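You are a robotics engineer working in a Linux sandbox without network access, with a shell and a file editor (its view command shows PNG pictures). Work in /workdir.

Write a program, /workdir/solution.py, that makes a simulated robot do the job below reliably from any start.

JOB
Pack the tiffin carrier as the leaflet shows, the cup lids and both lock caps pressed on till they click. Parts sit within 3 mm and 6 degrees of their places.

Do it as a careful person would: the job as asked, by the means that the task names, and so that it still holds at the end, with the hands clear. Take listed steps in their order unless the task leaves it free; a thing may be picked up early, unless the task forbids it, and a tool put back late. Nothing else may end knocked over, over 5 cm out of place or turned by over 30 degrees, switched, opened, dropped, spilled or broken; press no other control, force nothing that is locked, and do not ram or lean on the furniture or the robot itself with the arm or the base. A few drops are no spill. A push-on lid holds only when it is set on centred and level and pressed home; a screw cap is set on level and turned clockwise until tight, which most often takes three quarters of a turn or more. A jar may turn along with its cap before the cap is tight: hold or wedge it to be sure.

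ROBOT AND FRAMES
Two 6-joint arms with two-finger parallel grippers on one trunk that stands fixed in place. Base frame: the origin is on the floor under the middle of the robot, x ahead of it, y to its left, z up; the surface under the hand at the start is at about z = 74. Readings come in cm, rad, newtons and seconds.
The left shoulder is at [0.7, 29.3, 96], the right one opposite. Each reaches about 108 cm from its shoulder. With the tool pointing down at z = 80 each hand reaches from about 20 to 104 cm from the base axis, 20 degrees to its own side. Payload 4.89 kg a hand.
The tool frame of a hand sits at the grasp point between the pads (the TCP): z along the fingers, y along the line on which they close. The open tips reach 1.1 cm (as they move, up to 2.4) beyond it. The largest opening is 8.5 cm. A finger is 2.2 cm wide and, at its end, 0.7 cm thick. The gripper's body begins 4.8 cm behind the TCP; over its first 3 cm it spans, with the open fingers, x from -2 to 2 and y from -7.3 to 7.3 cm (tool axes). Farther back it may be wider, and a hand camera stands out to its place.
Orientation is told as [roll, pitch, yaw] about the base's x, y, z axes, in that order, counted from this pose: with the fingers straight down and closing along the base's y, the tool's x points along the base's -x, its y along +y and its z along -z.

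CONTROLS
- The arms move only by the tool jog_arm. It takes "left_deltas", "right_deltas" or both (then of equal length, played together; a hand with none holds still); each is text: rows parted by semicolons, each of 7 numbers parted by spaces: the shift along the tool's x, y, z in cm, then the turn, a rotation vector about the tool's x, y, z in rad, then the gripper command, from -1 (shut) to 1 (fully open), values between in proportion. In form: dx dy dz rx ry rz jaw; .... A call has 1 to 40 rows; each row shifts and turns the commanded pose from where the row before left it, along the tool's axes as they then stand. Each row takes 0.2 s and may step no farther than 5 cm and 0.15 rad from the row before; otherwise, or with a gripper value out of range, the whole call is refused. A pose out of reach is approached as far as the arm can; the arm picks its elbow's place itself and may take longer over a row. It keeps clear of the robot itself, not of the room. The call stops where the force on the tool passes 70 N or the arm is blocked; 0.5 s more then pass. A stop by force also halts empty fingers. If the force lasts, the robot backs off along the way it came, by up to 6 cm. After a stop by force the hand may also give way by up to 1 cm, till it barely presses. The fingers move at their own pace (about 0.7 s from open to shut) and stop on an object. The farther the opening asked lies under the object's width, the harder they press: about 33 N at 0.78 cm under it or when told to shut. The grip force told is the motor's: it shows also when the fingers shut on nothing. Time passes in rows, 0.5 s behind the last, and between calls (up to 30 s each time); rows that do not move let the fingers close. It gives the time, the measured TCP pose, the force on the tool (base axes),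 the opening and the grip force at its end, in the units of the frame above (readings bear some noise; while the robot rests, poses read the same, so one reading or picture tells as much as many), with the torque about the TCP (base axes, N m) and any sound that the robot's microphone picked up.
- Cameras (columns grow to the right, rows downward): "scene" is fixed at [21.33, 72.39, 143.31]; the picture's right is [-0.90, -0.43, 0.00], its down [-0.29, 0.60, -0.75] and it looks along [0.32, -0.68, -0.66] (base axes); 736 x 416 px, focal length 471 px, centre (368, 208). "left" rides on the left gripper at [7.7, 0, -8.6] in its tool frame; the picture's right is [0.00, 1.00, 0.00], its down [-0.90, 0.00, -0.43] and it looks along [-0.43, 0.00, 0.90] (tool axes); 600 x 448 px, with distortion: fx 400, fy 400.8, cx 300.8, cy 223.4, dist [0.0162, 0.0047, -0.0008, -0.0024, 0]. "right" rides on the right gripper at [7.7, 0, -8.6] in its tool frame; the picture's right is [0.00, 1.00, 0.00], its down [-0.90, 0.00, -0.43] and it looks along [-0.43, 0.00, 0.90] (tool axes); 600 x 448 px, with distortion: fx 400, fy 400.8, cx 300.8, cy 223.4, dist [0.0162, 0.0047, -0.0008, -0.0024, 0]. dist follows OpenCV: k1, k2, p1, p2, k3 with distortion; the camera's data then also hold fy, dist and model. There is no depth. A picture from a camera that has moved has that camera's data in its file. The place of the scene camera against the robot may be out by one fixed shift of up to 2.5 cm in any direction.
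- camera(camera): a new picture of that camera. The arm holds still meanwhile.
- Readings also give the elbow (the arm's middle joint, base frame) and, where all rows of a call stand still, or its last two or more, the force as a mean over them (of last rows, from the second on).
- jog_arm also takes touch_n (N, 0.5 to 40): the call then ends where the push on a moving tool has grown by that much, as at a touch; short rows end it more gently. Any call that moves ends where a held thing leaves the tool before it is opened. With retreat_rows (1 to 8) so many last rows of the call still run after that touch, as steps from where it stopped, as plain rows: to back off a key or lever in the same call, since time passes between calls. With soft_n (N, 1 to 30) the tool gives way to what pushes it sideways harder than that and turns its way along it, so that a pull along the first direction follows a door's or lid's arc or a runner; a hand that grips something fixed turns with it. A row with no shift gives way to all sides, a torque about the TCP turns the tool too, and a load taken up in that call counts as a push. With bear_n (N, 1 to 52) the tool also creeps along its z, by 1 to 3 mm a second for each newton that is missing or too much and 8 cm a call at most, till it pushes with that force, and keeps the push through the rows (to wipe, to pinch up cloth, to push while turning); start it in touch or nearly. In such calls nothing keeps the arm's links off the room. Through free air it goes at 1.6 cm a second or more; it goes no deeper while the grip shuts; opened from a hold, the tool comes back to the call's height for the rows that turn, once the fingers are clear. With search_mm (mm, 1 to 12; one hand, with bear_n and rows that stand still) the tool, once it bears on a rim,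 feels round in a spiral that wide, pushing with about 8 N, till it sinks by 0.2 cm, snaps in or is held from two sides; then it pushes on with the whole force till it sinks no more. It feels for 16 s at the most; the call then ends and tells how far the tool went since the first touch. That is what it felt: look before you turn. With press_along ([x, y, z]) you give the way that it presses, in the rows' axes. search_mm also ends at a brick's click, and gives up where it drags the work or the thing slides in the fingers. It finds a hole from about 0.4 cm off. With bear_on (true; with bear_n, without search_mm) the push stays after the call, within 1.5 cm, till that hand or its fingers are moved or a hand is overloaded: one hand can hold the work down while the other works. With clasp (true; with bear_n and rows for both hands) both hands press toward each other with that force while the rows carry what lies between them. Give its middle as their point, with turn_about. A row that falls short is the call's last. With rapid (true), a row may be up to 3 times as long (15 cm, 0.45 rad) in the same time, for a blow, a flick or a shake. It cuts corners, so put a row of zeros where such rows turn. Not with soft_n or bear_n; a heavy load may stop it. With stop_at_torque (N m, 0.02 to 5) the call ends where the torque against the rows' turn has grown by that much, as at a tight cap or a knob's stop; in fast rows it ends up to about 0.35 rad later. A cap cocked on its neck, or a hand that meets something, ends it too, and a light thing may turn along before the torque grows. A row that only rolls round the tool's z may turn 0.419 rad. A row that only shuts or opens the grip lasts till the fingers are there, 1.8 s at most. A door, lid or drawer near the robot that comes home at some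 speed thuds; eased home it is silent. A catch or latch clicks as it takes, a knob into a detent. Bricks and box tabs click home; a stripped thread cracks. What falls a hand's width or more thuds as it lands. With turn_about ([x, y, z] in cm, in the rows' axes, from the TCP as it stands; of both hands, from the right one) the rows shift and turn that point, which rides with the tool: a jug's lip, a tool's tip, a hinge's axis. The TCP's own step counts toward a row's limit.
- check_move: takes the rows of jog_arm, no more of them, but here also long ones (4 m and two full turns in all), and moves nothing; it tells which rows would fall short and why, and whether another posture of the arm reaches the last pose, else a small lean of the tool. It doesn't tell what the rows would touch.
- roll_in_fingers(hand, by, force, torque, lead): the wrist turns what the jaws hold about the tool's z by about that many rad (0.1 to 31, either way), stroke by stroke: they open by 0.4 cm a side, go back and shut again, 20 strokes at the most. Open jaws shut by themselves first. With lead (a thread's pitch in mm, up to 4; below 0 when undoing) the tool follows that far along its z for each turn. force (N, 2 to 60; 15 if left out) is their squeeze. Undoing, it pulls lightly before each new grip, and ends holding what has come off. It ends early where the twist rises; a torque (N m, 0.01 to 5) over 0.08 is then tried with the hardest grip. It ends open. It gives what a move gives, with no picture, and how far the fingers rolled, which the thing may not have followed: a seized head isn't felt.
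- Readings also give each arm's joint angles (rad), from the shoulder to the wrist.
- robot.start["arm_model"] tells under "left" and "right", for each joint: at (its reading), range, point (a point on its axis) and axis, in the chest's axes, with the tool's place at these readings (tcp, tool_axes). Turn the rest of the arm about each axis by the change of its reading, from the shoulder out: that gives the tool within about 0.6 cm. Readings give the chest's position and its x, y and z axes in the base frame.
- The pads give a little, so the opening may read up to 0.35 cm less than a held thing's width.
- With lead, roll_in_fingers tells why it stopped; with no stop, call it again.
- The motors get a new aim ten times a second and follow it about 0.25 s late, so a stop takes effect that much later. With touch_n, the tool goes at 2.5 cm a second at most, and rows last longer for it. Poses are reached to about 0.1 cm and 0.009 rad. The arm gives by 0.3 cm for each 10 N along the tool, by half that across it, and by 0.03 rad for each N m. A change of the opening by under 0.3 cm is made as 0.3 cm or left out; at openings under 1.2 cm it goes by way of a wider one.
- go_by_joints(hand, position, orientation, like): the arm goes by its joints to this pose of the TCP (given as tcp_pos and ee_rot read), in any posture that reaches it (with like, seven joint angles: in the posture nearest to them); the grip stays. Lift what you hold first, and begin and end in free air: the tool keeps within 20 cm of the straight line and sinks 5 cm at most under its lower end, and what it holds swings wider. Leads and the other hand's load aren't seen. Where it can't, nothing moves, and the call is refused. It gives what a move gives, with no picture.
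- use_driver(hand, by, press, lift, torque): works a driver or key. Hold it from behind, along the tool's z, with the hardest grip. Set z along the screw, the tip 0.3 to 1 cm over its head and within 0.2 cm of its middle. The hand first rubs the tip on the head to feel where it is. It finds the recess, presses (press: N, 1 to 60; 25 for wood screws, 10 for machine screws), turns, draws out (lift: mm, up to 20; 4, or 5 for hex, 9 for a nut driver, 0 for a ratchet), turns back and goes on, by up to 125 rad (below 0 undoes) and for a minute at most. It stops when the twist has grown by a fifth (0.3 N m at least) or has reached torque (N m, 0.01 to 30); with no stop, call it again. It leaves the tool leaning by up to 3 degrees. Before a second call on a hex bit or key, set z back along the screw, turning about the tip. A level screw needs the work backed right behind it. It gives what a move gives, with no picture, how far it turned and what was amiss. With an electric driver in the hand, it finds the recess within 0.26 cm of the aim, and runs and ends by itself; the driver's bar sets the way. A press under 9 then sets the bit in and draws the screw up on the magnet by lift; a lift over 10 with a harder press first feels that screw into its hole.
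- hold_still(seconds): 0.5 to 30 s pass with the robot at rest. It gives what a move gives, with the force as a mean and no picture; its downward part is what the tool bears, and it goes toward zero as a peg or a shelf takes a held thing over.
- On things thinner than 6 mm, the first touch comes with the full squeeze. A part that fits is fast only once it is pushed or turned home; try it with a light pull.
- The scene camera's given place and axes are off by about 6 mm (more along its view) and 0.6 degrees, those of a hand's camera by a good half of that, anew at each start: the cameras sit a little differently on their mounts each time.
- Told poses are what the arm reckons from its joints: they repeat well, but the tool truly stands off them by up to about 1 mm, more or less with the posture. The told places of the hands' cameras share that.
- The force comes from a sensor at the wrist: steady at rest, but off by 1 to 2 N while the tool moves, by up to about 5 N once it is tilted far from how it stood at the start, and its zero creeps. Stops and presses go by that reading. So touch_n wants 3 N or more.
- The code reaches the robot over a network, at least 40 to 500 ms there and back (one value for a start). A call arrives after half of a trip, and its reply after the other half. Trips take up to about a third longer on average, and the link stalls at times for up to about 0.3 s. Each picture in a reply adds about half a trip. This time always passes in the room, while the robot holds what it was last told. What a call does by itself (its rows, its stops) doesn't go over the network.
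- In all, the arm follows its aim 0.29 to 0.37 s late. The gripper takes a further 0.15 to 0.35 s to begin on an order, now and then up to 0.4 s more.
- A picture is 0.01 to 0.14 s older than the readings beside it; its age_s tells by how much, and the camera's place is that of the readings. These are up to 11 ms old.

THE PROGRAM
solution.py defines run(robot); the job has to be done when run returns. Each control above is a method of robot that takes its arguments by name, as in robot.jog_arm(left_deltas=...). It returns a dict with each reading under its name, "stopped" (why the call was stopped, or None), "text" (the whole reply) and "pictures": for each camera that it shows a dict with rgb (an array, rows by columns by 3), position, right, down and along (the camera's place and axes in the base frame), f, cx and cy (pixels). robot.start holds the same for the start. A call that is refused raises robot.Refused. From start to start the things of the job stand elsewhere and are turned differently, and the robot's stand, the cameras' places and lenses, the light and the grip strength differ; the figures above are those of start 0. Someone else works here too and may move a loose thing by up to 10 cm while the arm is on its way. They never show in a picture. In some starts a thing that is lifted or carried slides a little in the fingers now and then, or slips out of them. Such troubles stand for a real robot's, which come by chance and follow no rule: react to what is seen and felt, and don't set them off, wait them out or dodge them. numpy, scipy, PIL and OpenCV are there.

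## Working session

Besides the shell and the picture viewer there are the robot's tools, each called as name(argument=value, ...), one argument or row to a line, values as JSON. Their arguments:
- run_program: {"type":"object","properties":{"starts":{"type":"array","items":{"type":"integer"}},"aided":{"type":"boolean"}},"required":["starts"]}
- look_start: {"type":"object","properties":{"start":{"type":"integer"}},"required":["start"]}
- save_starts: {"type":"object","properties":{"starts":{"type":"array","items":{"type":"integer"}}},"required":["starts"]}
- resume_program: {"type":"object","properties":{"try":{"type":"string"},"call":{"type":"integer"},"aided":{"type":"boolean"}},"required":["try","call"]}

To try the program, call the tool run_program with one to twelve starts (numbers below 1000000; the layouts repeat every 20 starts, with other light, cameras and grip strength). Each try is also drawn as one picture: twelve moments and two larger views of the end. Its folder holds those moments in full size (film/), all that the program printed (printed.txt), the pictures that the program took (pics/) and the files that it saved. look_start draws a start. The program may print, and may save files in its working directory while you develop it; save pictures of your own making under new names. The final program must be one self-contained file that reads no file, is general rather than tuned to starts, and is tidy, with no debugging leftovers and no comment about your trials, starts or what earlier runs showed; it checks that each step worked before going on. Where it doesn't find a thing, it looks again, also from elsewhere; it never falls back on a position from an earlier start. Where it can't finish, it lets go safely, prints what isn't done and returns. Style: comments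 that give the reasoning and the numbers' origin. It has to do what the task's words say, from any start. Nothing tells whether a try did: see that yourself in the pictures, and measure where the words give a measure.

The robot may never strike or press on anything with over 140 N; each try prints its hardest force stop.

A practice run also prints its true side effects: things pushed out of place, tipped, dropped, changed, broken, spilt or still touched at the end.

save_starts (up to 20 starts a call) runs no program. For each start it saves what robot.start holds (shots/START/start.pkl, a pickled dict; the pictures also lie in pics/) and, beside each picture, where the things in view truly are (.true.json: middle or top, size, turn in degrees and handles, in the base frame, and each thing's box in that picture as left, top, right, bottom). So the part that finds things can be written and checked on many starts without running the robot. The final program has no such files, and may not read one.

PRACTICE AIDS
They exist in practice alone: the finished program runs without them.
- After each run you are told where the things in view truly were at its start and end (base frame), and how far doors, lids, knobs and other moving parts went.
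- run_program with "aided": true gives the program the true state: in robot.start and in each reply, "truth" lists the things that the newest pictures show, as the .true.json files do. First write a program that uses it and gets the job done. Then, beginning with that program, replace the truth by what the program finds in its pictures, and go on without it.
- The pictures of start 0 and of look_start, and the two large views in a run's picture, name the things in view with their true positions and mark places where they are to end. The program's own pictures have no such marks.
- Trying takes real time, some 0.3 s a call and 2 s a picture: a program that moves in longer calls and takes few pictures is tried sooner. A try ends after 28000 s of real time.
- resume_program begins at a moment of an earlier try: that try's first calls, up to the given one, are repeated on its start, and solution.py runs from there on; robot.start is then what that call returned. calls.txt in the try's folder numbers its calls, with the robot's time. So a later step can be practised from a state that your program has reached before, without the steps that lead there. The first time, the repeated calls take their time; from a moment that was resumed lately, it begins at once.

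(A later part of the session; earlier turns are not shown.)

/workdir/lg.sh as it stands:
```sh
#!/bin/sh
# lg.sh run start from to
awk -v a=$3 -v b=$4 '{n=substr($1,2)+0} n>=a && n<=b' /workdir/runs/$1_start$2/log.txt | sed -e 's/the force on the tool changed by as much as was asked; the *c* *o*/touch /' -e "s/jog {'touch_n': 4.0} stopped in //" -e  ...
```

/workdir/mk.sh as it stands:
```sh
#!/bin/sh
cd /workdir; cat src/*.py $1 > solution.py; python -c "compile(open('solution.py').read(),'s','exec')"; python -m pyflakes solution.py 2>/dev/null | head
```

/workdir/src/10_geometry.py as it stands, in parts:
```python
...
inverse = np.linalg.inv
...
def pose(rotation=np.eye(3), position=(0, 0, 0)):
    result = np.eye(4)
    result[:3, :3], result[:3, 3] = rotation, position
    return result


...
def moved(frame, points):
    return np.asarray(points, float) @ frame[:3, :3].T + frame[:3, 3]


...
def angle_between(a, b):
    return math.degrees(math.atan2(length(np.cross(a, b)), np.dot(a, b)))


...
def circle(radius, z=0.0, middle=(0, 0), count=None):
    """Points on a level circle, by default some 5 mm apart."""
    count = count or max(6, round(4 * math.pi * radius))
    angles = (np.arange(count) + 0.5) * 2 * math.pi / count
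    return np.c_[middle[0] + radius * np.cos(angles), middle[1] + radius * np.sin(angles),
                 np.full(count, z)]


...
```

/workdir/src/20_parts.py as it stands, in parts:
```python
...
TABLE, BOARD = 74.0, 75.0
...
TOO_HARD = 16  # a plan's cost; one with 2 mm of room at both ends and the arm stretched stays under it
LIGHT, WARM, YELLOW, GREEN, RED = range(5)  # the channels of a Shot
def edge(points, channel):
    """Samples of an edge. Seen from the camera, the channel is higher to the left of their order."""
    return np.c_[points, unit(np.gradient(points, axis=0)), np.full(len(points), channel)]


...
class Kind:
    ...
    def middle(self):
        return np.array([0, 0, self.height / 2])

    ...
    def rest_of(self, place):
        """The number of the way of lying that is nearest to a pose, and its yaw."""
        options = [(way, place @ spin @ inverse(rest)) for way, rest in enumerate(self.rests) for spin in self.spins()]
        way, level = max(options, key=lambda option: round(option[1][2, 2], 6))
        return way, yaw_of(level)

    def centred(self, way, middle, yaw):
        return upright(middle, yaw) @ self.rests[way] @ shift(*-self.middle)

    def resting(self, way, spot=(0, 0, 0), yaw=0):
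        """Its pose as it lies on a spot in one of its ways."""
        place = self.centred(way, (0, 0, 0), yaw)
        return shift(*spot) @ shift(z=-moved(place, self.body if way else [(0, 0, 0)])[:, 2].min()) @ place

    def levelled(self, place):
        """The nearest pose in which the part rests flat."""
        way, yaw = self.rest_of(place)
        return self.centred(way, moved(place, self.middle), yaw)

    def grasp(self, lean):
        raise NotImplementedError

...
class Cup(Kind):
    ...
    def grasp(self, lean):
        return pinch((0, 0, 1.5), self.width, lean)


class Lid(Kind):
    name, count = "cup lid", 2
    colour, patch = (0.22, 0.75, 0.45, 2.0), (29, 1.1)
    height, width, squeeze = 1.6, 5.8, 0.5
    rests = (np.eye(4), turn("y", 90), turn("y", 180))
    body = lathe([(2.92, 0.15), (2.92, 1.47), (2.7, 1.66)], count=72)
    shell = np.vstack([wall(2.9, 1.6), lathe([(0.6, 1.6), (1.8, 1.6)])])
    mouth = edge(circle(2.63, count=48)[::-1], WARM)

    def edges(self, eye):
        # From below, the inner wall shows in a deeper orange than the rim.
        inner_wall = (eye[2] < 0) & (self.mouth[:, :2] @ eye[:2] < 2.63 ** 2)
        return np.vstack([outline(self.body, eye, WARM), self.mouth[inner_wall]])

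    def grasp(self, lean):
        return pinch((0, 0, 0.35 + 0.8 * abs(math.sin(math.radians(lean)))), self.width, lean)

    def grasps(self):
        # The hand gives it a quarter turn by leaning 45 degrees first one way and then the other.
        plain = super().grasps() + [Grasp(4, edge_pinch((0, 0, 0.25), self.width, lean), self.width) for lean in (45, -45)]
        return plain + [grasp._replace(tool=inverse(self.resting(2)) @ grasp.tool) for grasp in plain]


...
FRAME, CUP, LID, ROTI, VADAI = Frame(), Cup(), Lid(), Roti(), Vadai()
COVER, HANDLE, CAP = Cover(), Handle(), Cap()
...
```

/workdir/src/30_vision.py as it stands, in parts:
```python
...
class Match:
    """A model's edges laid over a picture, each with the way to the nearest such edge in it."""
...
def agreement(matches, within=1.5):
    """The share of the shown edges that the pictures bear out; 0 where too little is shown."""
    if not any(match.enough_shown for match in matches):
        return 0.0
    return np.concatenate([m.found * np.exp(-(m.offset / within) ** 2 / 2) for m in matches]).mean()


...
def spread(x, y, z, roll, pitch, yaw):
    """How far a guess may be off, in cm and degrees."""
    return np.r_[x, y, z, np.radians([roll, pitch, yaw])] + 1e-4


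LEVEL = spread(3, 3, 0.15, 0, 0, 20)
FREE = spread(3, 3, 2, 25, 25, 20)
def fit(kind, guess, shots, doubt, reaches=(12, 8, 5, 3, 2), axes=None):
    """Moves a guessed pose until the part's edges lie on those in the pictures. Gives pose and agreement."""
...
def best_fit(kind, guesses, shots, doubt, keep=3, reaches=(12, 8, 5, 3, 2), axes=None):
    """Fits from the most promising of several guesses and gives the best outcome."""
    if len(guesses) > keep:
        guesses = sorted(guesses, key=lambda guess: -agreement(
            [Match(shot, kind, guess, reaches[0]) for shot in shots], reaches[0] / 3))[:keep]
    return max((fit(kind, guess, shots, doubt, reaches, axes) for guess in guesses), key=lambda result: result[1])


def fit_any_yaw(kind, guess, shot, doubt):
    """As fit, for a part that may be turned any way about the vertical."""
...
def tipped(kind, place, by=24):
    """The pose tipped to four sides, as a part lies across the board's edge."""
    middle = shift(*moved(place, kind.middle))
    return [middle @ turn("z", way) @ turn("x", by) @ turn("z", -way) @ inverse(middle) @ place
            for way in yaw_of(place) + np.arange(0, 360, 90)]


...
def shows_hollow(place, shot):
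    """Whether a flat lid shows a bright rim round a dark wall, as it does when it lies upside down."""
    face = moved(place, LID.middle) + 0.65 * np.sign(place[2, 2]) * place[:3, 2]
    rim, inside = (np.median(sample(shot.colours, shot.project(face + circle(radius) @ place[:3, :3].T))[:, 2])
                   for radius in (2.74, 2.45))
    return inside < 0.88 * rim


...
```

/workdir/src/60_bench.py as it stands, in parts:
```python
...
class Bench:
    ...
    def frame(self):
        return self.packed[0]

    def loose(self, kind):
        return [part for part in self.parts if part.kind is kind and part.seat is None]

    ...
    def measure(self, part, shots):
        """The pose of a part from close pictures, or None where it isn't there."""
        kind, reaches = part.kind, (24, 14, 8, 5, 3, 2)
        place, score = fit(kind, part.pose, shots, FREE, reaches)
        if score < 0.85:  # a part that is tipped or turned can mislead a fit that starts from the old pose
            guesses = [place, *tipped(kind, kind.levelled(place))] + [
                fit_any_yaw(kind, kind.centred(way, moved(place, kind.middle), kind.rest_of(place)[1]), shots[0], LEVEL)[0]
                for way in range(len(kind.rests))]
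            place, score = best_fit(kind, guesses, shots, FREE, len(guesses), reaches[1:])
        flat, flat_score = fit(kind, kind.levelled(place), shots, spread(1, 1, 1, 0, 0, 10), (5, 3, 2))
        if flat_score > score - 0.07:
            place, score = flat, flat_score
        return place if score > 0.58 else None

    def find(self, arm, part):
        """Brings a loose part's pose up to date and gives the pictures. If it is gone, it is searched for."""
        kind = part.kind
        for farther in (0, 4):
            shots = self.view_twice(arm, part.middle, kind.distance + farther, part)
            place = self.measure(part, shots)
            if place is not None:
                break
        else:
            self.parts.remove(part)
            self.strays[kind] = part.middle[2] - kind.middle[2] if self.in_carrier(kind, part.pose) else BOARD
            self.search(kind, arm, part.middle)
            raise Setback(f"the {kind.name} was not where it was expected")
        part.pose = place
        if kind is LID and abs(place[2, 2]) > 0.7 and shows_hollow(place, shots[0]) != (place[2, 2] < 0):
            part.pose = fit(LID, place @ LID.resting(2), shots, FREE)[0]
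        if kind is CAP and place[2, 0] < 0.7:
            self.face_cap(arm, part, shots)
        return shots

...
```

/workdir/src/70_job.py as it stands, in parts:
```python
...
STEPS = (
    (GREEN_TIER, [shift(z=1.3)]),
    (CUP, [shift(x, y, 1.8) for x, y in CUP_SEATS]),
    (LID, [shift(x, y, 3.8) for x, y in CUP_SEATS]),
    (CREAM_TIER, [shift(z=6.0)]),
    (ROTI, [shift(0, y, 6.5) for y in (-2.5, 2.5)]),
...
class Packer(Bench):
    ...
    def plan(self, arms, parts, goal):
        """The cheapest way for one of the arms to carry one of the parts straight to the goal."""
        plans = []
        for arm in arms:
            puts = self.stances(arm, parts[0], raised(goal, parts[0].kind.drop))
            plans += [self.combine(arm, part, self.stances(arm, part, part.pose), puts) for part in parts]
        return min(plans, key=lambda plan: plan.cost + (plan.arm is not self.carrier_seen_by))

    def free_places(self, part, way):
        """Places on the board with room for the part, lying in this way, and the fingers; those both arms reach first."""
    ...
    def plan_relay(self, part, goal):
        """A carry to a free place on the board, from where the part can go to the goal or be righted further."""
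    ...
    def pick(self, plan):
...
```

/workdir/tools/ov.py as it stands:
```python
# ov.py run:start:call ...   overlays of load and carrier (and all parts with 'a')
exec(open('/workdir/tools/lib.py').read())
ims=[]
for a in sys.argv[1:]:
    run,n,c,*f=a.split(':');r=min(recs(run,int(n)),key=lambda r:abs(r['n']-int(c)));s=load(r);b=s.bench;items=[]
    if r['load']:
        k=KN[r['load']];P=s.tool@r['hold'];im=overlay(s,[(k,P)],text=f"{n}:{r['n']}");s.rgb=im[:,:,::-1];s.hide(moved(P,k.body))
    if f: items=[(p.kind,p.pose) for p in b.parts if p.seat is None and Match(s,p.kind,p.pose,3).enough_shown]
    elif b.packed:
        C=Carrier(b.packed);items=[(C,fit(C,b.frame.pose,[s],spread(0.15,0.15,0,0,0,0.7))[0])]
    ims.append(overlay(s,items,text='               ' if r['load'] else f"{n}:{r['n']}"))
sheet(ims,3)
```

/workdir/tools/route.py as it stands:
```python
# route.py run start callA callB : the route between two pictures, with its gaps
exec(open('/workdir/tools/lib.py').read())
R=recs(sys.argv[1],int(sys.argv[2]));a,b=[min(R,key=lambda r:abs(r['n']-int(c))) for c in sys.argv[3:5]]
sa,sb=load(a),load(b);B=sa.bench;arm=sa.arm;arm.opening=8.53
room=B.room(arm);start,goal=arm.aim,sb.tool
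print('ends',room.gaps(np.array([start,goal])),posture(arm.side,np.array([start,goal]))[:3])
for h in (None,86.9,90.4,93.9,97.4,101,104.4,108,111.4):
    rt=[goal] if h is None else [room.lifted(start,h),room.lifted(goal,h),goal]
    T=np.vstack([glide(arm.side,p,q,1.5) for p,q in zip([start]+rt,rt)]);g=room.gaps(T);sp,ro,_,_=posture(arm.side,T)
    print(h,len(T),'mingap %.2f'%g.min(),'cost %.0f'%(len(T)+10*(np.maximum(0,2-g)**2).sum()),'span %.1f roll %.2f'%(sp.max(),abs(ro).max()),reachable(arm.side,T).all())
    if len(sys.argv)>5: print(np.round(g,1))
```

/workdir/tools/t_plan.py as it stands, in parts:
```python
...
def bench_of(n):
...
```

View /workdir/out/m1.png

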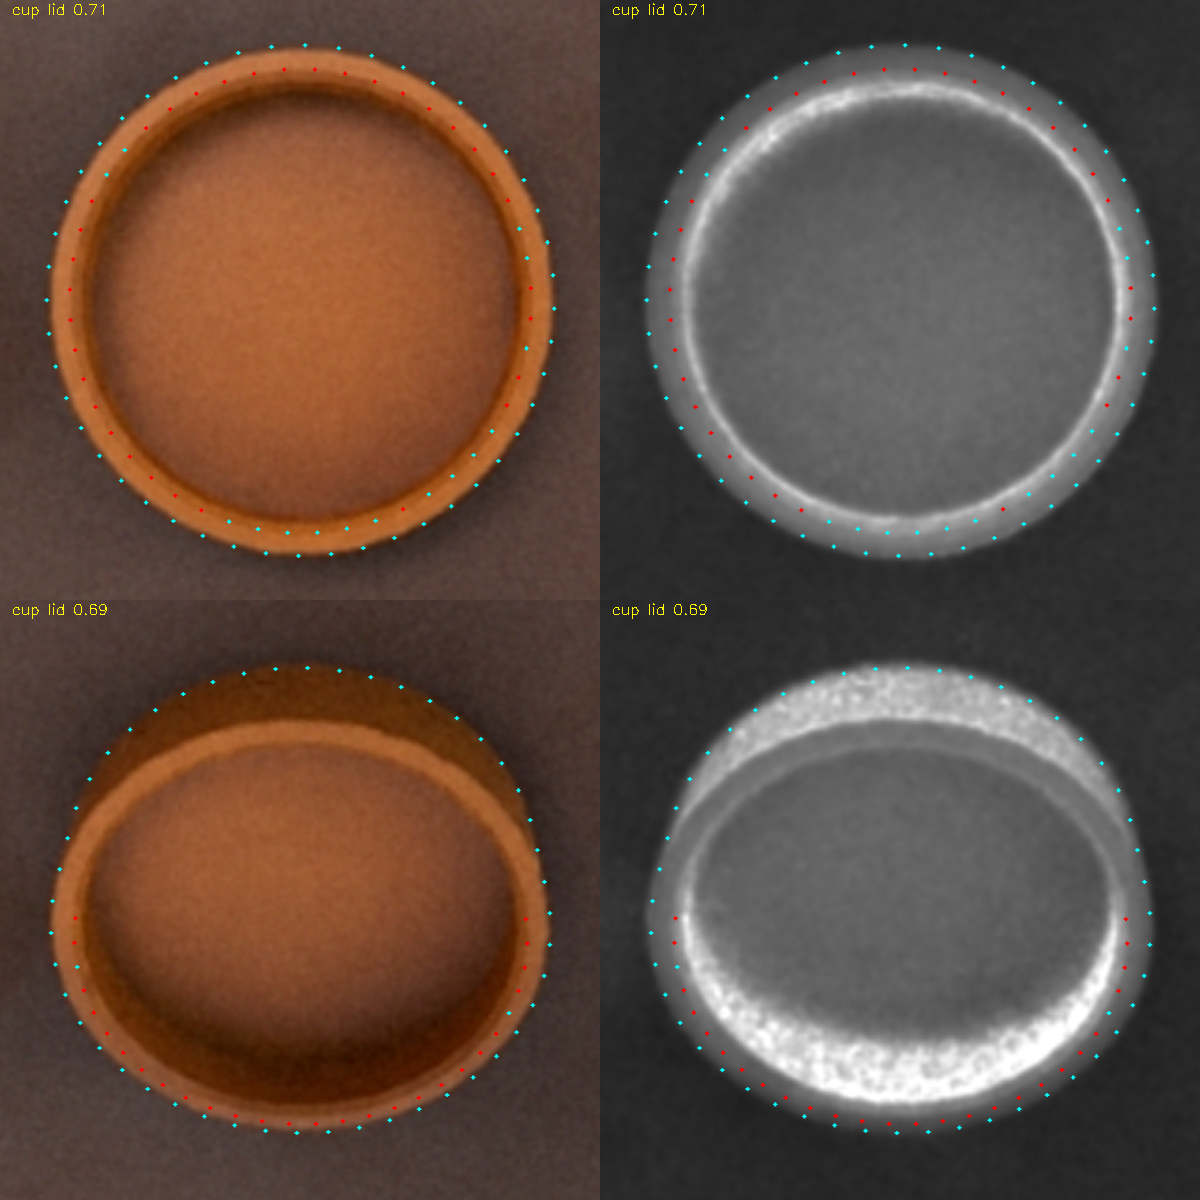

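```bash
cd /workdir && python - <<'EOF'
p='src/20_parts.py';s=open(p).read()
s=s.replace("edge(circle(2.63, count=48)[::-1], WARM)","edge(circle(2.55, 0.25, count=48)[::-1], WARM)").replace("2.63 ** 2","2.55 ** 2")
open(p,'w').write(s)
p='src/60_bench.py';s=open(p).read()
old=s[s.index("            guesses = [place, *tipped(kind, kind.levelled(place))] + ["):s.index("            place, score = best_fit(kind, guesses, shots, FREE, len(guesses)")]
s=s.replace(old,'''            middle, yaw = moved(place, kind.middle), kind.rest_of(place)[1]
            guesses = [place, *tipped(kind, kind.levelled(place))] + [
                fit_any_yaw(kind, guess, shots[0], LEVEL)[0] for way in range(len(kind.rests))
                for guess in (kind.centred(way, middle, yaw), kind.resting(way, (*middle[:2], BOARD), yaw))]
''')
s=s.replace("part.pose = fit(LID, place @ LID.resting(2), shots, FREE)[0]","part.pose = fit(LID, place @ LID.resting(2), shots, spread(0.2, 0.2, 0.2, 1, 1, 0), (3, 2))[0]")
open(p,'w').write(s)
p='tools/t17.py';s=open(p).read()
s=s.replace("""sc {agreement([Match(s,LID,P,3) for s in (sa,sb)]):.2f}\"""","""sc {agreement([Match(s,LID,P,3) for s in (sa,sb)]):.2f} H{int(shows_hollow(P,sa))}\"""").replace("            Q=P if","            if P is None: print(o);continue\n            Q=P if")
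open(p,'w').write(s)
EOF
time python tools/t17.py
```

```text
019/11 129 tilt   0 | [ 0.04  0.07 -0.02] t0 sc 0.94 H0| [ 0.04  0.07 -0.01] t0 sc 0.93 H0 hollow 0.52
019/11 160 tilt 180 | [-0.02  0.05  0.19] t180 sc 0.88 H1| [-0.02  0.06  0.19] t180 sc 0.88 H1 hollow 0.89
019/11 169 tilt  15 | [-0.02 -0.06  0.03] t15 sc 0.93 H0| [-0.01 -0.05  0.03] t15 sc 0.93 H0 hollow 0.58
019/11 189 tilt   0 | [ 0.01  0.05 -0.05] t0 sc 0.82 H0| [ 0.    0.05 -0.05] t0 sc 0.83 H0 hollow 0.46
019/11 205 tilt 180 | [0.   0.05 0.19] t180 sc 0.89 H1| [0.   0.05 0.18] t180 sc 0.89 H1 hollow 0.90
019/11 209 tilt 180 | [0.   0.06 0.17] t180 sc 0.90 H1| [0.   0.06 0.17] t180 sc 0.89 H1 hollow 0.90
019/11 213 tilt 180 | [0.   0.05 0.16] t180 sc 0.89 H1| [0.   0.06 0.16] t180 sc 0.88 H1 hollow 0.89
019/11 217 tilt 180 | [0.01 0.05 0.18] t180 sc 0.89 H1| [0.01 0.05 0.18] t180 sc 0.89 H1 hollow 0.90
019/11 221 tilt 180 | [0.01 0.05 0.17] t180 sc 0.90 H1| [0.01 0.05 0.17] t180 sc 0.90 H1 hollow 0.91
019/11 225 tilt 180 | [0.01 0.05 0.16] t180 sc 0.88 H1| [0.01 0.05 0.16] t180 sc 0.88 H1 hollow 0.89
019/11 229 tilt 180 | [0.   0.04 0.16] t180 sc 0.89 H1| [0.01 0.04 0.17] t180 sc 0.89 H1 hollow 0.89
019/11 233 tilt 180 | [0.   0.06 0.2 ] t180 sc 0.90 H1| [0.   0.06 0.2 ] t180 sc 0.91 H1 hollow 0.93
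019/11 237 tilt 180 | [0.01 0.04 0.15] t180 sc 0.88 H1| [0.02 0.04 0.16] t180 sc 0.88 H1 hollow 0.89
019/11 241 tilt 180 | [-0.    0.04  0.18] t180 sc 0.91 H1| [-0.    0.04  0.18] t180 sc 0.90 H1 hollow 0.91
019/16 130 tilt  17 | [ 0.04 -0.01 -0.12] t17 sc 0.93 H0| [ 0.02  0.   -0.06] t19 sc 0.93 H0 hollow 0.58
019/16 165 tilt   0 | [ 0.01 -0.02 -0.04] t0 sc 0.94 H0| [ 0.01 -0.02 -0.04] t0 sc 0.94 H0 hollow 0.53
019/16 187 tilt   0 | [-0.04 -0.02 -0.04] t0 sc 0.87 H0| [-0.04 -0.02 -0.05] t0 sc 0.87 H0 hollow 0.49
019/8 133 tilt   0 | [0.11 0.18 0.1 ] t0 sc 0.95 H0| [0.11 0.18 0.1 ] t0 sc 0.95 H0 hollow 0.54
019/8 172 tilt  12 | [ 0.06  0.02 -0.06] t13 sc 0.93 H0| [ 0.05  0.02 -0.06] t13 sc 0.94 H0 hollow 0.57
019/8 199 tilt   0 | None | None 
019/3 154 tilt   0 | [0.16 0.01 0.1 ] t0 sc 0.90 H0| [0.16 0.01 0.1 ] t0 sc 0.89 H0 hollow 0.50
019/3 174 tilt   0 | [ 0.17 -0.03  0.01] t0 sc 0.91 H0| [ 0.17 -0.03  0.01] t0 sc 0.91 H0 hollow 0.52
019/3 188 tilt   0 | [ 0.15 -0.03  0.1 ] t0 sc 0.93 H0| [ 0.16 -0.03  0.1 ] t0 sc 0.92 H0 hollow 0.52
019/3 208 tilt   0 | [ 0.13 -0.11 -0.  ] t0 sc 0.91 H0| [ 0.13 -0.11 -0.  ] t0 sc 0.92 H0 hollow 0.52
019/0 129 tilt   0 | [-0.06  0.08 -0.05] t0 sc 0.94 H0| [-0.06  0.08 -0.05] t0 sc 0.95 H0 hollow 0.53
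019/0 164 tilt   0 | [-0.08  0.1  -0.08] t0 sc 0.94 H0| [-0.08  0.1  -0.08] t0 sc 0.94 H0 hollow 0.53
019/0 184 tilt   0 | [-0.03  0.06 -0.16] t0 sc 0.89 H0| [-0.03  0.06 -0.16] t0 sc 0.89 H0 hollow 0.50
018/13 171 tilt   0 | [-0.03  0.06 -0.01] t0 sc 0.92 H0| [-0.03  0.07 -0.01] t0 sc 0.92 H0 hollow 0.52
018/13 206 tilt  11 | [-0.05  0.08 -0.02] t12 sc 0.93 H0| [-0.04  0.09 -0.02] t12 sc 0.93 H0 hollow 0.57
018/13 226 tilt   0 | [-0.04  0.04 -0.11] t0 sc 0.86 H0| [-0.04  0.04 -0.11] t0 sc 0.86 H0 hollow 0.48
real	0m27.923s
user	0m26.553s
sys	0m0.553s
```

```bash
cd /workdir && ./lg.sh 019 8 170 215 170; python tools/ov.py 019:8:199:a 019:8:202:a 019:8:204:a
```

```text
[170 439s] carrier sc 0.92 n 208 d [-0.06 -0.13 -0.15] -0.0 err[0.08 -0.08 0.02] tilt 0/0 dyaw 0.3
[174 448s] measure cup lid [61.85 36.72 75.24] sc 0.94 tilt 13 err[0.05 0.02 -0.06] tilt 13/12
[174 448s] carry left cost 5.1 g0.0 pick 0.5/7.20 put 4.6/6.70 lean 13,0 to [76.34 -9.57 78.77]
[181 465s] picked w 5.77 gf 17.7
[183 472s] hold [-0.01 -0.02 -0.01][0. -0. -0.] sc 0.75 was err[0. 0.06 -0.01] tilt 0/2 now err[0.02 0.04 0.] tilt 0/2
[183 472s] carrier sc 0.88 n 77 d [-0.02 0.01 0.] 0.0 err[0.07 -0.07 0.02] tilt 0/0 dyaw 0.3
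[185 475s] hold [-0.07 0.01 0.23][-0.4 -11.5 -0.1] sc 0.56 was err[0.03 0.01 0.02] tilt 0/2 now err[0.1 0.03 -0.21] tilt 12/2
[185 475s] carrier sc 0.90 n 74 d [0.01 -0.02 0.] 0.0 err[0.07 -0.09 0.02] tilt 0/0 dyaw 0.3
[187 478s] hold [-0.02 0. 0.06][0. -0. -0.] sc 0.62 was err[0.05 0.03 -0.25] tilt 0/10 now err[0.05 0.03 -0.31] tilt 0/10
[187 478s] carrier sc 0.90 n 46 d [-0. 0.03 0.] 0.0 err[0.07 -0.07 0.02] tilt 0/0 dyaw 0.3
[189 483s] row 15 (left: touch tcp [76.44, -9.51, 82.11] F [0.3, 1.4, 0.5] w 5.72
[189 483s] left 1.11
[192 488s] hold [0.03 -0.03 -0.18][0. -0. -0.] sc 0.55 was err[0.1 0.06 -0.35] tilt 0/3 now err[0.11 0.02 -0.17] tilt 0/3
[192 488s] carrier sc 0.94 n 50 d [0.01 -0.01 0.] -0.0 err[0.08 -0.07 0.02] tilt 0/0 dyaw 0.3
[202 514s] measure cup lid None
[202 514s] search cup lid
```

View /workdir/out/m1.png

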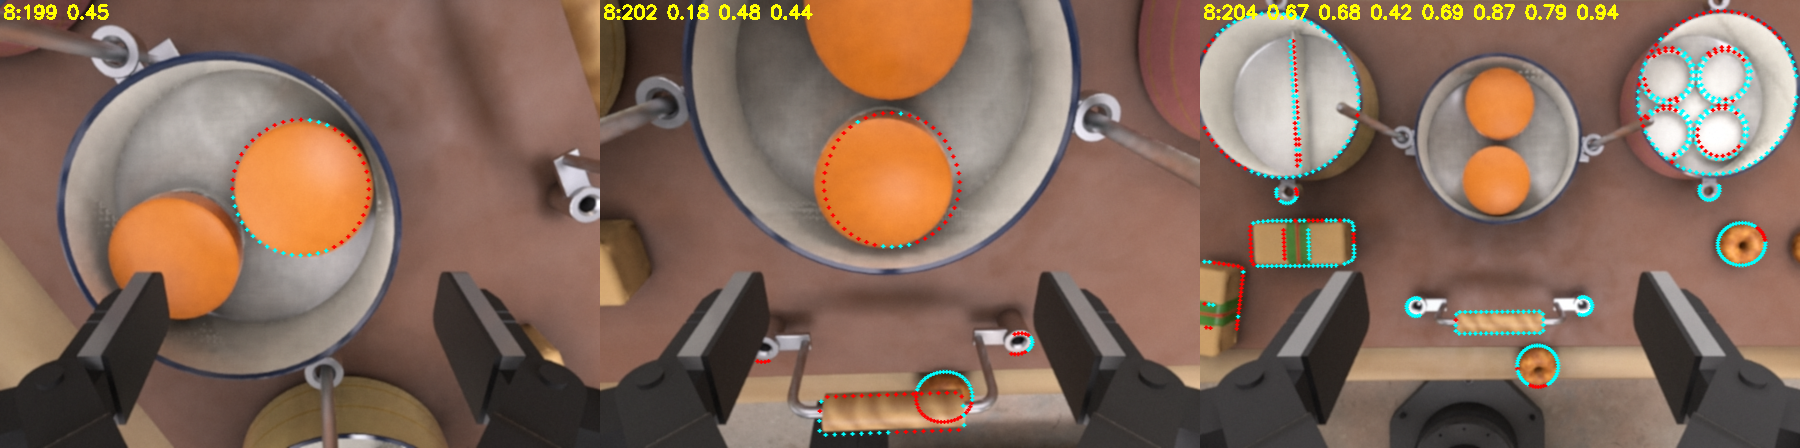

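```bash
cd /workdir && cat > tools/t19.py <<'EOF'
exec(open('/workdir/tools/t_plan.py').read().split("if __name__")[0])
for n in [int(a) for a in sys.argv[1:]]:
  for kind,way in ((LID,2),(LID,1),(ROTI,2),(HANDLE,1),(CAP,1)):
    b=bench_of(n);t0=time.time()
    for k,seats in STEPS:
        if k is kind: break
        for seat in seats:
            if b.loose(k): p=b.loose(k)[0];p.pose=b.frame.pose@seat;p.seat=seat;b.packed.append(p)
    part=b.loose(kind)[0];goal=b.frame.pose@seats[0]
    spots=list(itertools.islice(b.free_places(part,way),400));part.pose=spots[(37*n)%len(spots)];o=f'{n} {kind.name} {way} at {part.pose[:2,3]}:'
    for i in range(4):
        t1=time.time();p=b.plan(b.arms,[part],goal)
        if p.cost<=TOO_HARD: o+=f' direct {p.arm.side[0]}{p.cost:.1f}';break
        try: r=b.plan_relay(part,goal)
        except Setback: o+=' FAIL';break
        part.pose=r.put.tool@inverse(r.grasp.tool);o+=f' relay {r.arm.side[0]}{r.cost:.1f}->way{kind.rest_of(part.pose)[0]} lean {angle_between(r.pick.tool[:3,2],(0,0,-1)):.0f},{angle_between(r.put.tool[:3,2],(0,0,-1)):.0f} ({time.time()-t1:.0f}s)'
        if kind is ROTI: part.pose=kind.resting(0,(*part.middle[:2],75),kind.rest_of(part.pose)[1])
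    print(o,flush=True)
EOF
(timeout 560 python tools/t19.py 0 3 11 > out/t19.txt 2>&1 &); timeout 560 python tools/t_plan.py 3 4 8 16 1 2; cat out/t19.txt
```

```text
3 [ 82.52 -12.27] -10 green:l2.7 dhal:r5.1 dhal:r2.8RELAY(inf;l0.1) lid:r3.4[0.0/0] lid:r5.8[0.3/0] cream:r1.3 roti:r3.3 roti:r5.2 pink:r0.1 vadai:r4.2 vadai:r4.2 vadai:r4.2 vadai:r4.0 cover:r0.1 handle:r1.1 cap:r3.4[0.0/0] cap:r9.6[6.4/12] 28s
4 [77.24 -6.08] 170 green:l0.6 dhal:l3.5 dhal:l5.4 lid:l3.8[0.1/0] lid:linfFAIL[0.0/0] cream:l0.4 roti:r3.3 roti:r5.0 pink:r0.2 vadai:r3.9 vadai:r4.3 vadai:r7.9 vadai:r9.1 cover:r0.1 handle:r8.9 cap:r8.2[1.5/0] cap:r4.2[0.0/0] 48s
8 [79.93 -9.45] 90 green:l1.5 dhal:l5.9 dhal:l5.1 lid:r4.4[0.1/0] lid:l7.6[0.0/0] cream:l1.9 roti:r3.6 roti:r5.4 pink:r0.7 vadai:r4.2 vadai:r4.0 vadai:r4.1 vadai:r6.2 cover:r0.0 handle:r1.5 cap:r4.3[0.0/0] cap:r4.5[0.6/0] 22s
16 [85.    5.64] 89 green:l1.3 dhal:l5.4 dhal:l2.6 lid:l5.7[6.7/12] lid:linfFAIL[0.2/0] cream:l0.7 roti:l7.3 roti:l6.4 pink:r3.3 vadai:l4.4 vadai:l7.1 vadai:l5.9 vadai:l7.4RELAY(inf;r5.7) cover:r2.1 handle:l4.0 cap:r5.3[6.1/6] cap:l6.3RELAY(inf;r7.0)[0.5/0] 43s
1 [69.36 -4.26] 90 green:l0.8 dhal:l2.4 dhal:l2.4 lid:l3.4[0.0/0] lid:r9.8[0.0/0] cream:r1.9 roti:r3.6 roti:r5.3 pink:r0.5 vadai:r4.2 vadai:r3.9 vadai:r4.0 vadai:r4.7 cover:r0.1 handle:r3.3 cap:r3.8[0.0/0] cap:r4.6[0.0/0] 33s
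2 [82.37 -7.45] -7 green:l1.7 dhal:l8.6 dhal:r6.2 lid:r5.7[0.0/0] lid:l9.9[1.1/0] cream:l1.2 roti:r3.1 roti:r6.3 pink:r0.1 vadai:r5.5 vadai:r4.5 vadai:r4.2 vadai:r3.9 cover:r0.6 handle:r7.4 cap:l4.2[0.0/0] cap:r10.8RELAY(inf;r6.1)[7.3/12] 40s
Traceback (most recent call last):
  File "/workdir/tools/t19.py", line 4, in <module>
    b=bench_of(n);t0=time.time()
  File "<string>", line 6, in bench_of
  File "<string>", line 10, in survey_of
IndexError: list index out of range
```

```bash
cd /workdir && (timeout 570 python tools/t19.py 3 11 > out/t19.txt 2>&1 &); timeout 560 python tools/t19.py 1 16; sleep 5; cat out/t19.txt
```

```text
1 cup lid 2 at [64.99 27.  ]: relay l5.1->way1 lean 45,45 (18s) relay l6.4->way0 lean 45,45 (4s) direct r3.1
1 cup lid 1 at [ 52.38 -17.42]: direct r12.3
1 roti parcel 2 at [65.42 14.71]: relay l7.7->way1 lean 0,50 (22s) direct l3.4
1 handle 1 at [64.96  8.13]: relay l19.0->way0 lean 45,45 (4s) direct r4.3
1 lock cap 1 at [50.81  0.86]: direct l4.2
16 cup lid 2 at [ 71.13 -23.36]: relay r3.7->way1 lean 24,66 (24s) direct r8.9
16 cup lid 1 at [67.38 36.64]: direct l12.1
16 roti parcel 2 at [ 77.57 -22.93]: relay r7.4->way1 lean 0,50 (12s) direct l8.3
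16 handle 1 at [77.15 34.46]: relay l18.9->way0 lean 45,45 (3s) direct l5.6
16 lock cap 1 at [ 70.43 -12.91]: direct r4.1
3 cup lid 2 at [80.99 30.45]: relay l5.5->way1 lean 45,45 (29s) relay l7.1->way0 lean 45,45 (7s) direct r3.4
3 cup lid 1 at [66.55 28.05]: direct l10.5
3 roti parcel 2 at [80.92 11.02]: relay l7.7->way1 lean 0,50 (20s) direct r3.2
3 handle 1 at [75.78 12.45]: relay l18.7->way0 lean 45,45 (3s) direct r0.8
3 lock cap 1 at [67.97 -1.67]: direct l3.8
```

```bash
cd /workdir && ./mk.sh dev/trace.py && python tools/route.py 019 8 199 202 | head -4
```

```text
ends [0.03 1.51] (array([76.37, 76.98]), array([-1.46,  2.67]), array([-0.41, -0.47]))
None 90 mingap -1.17 cost 3379 span 79.3 roll 2.67 True
86.9 92 mingap -1.17 cost 3249 span 79.3 roll 2.67 True
90.4 96 mingap -0.41 cost 961 span 80.1 roll 2.67 True
```

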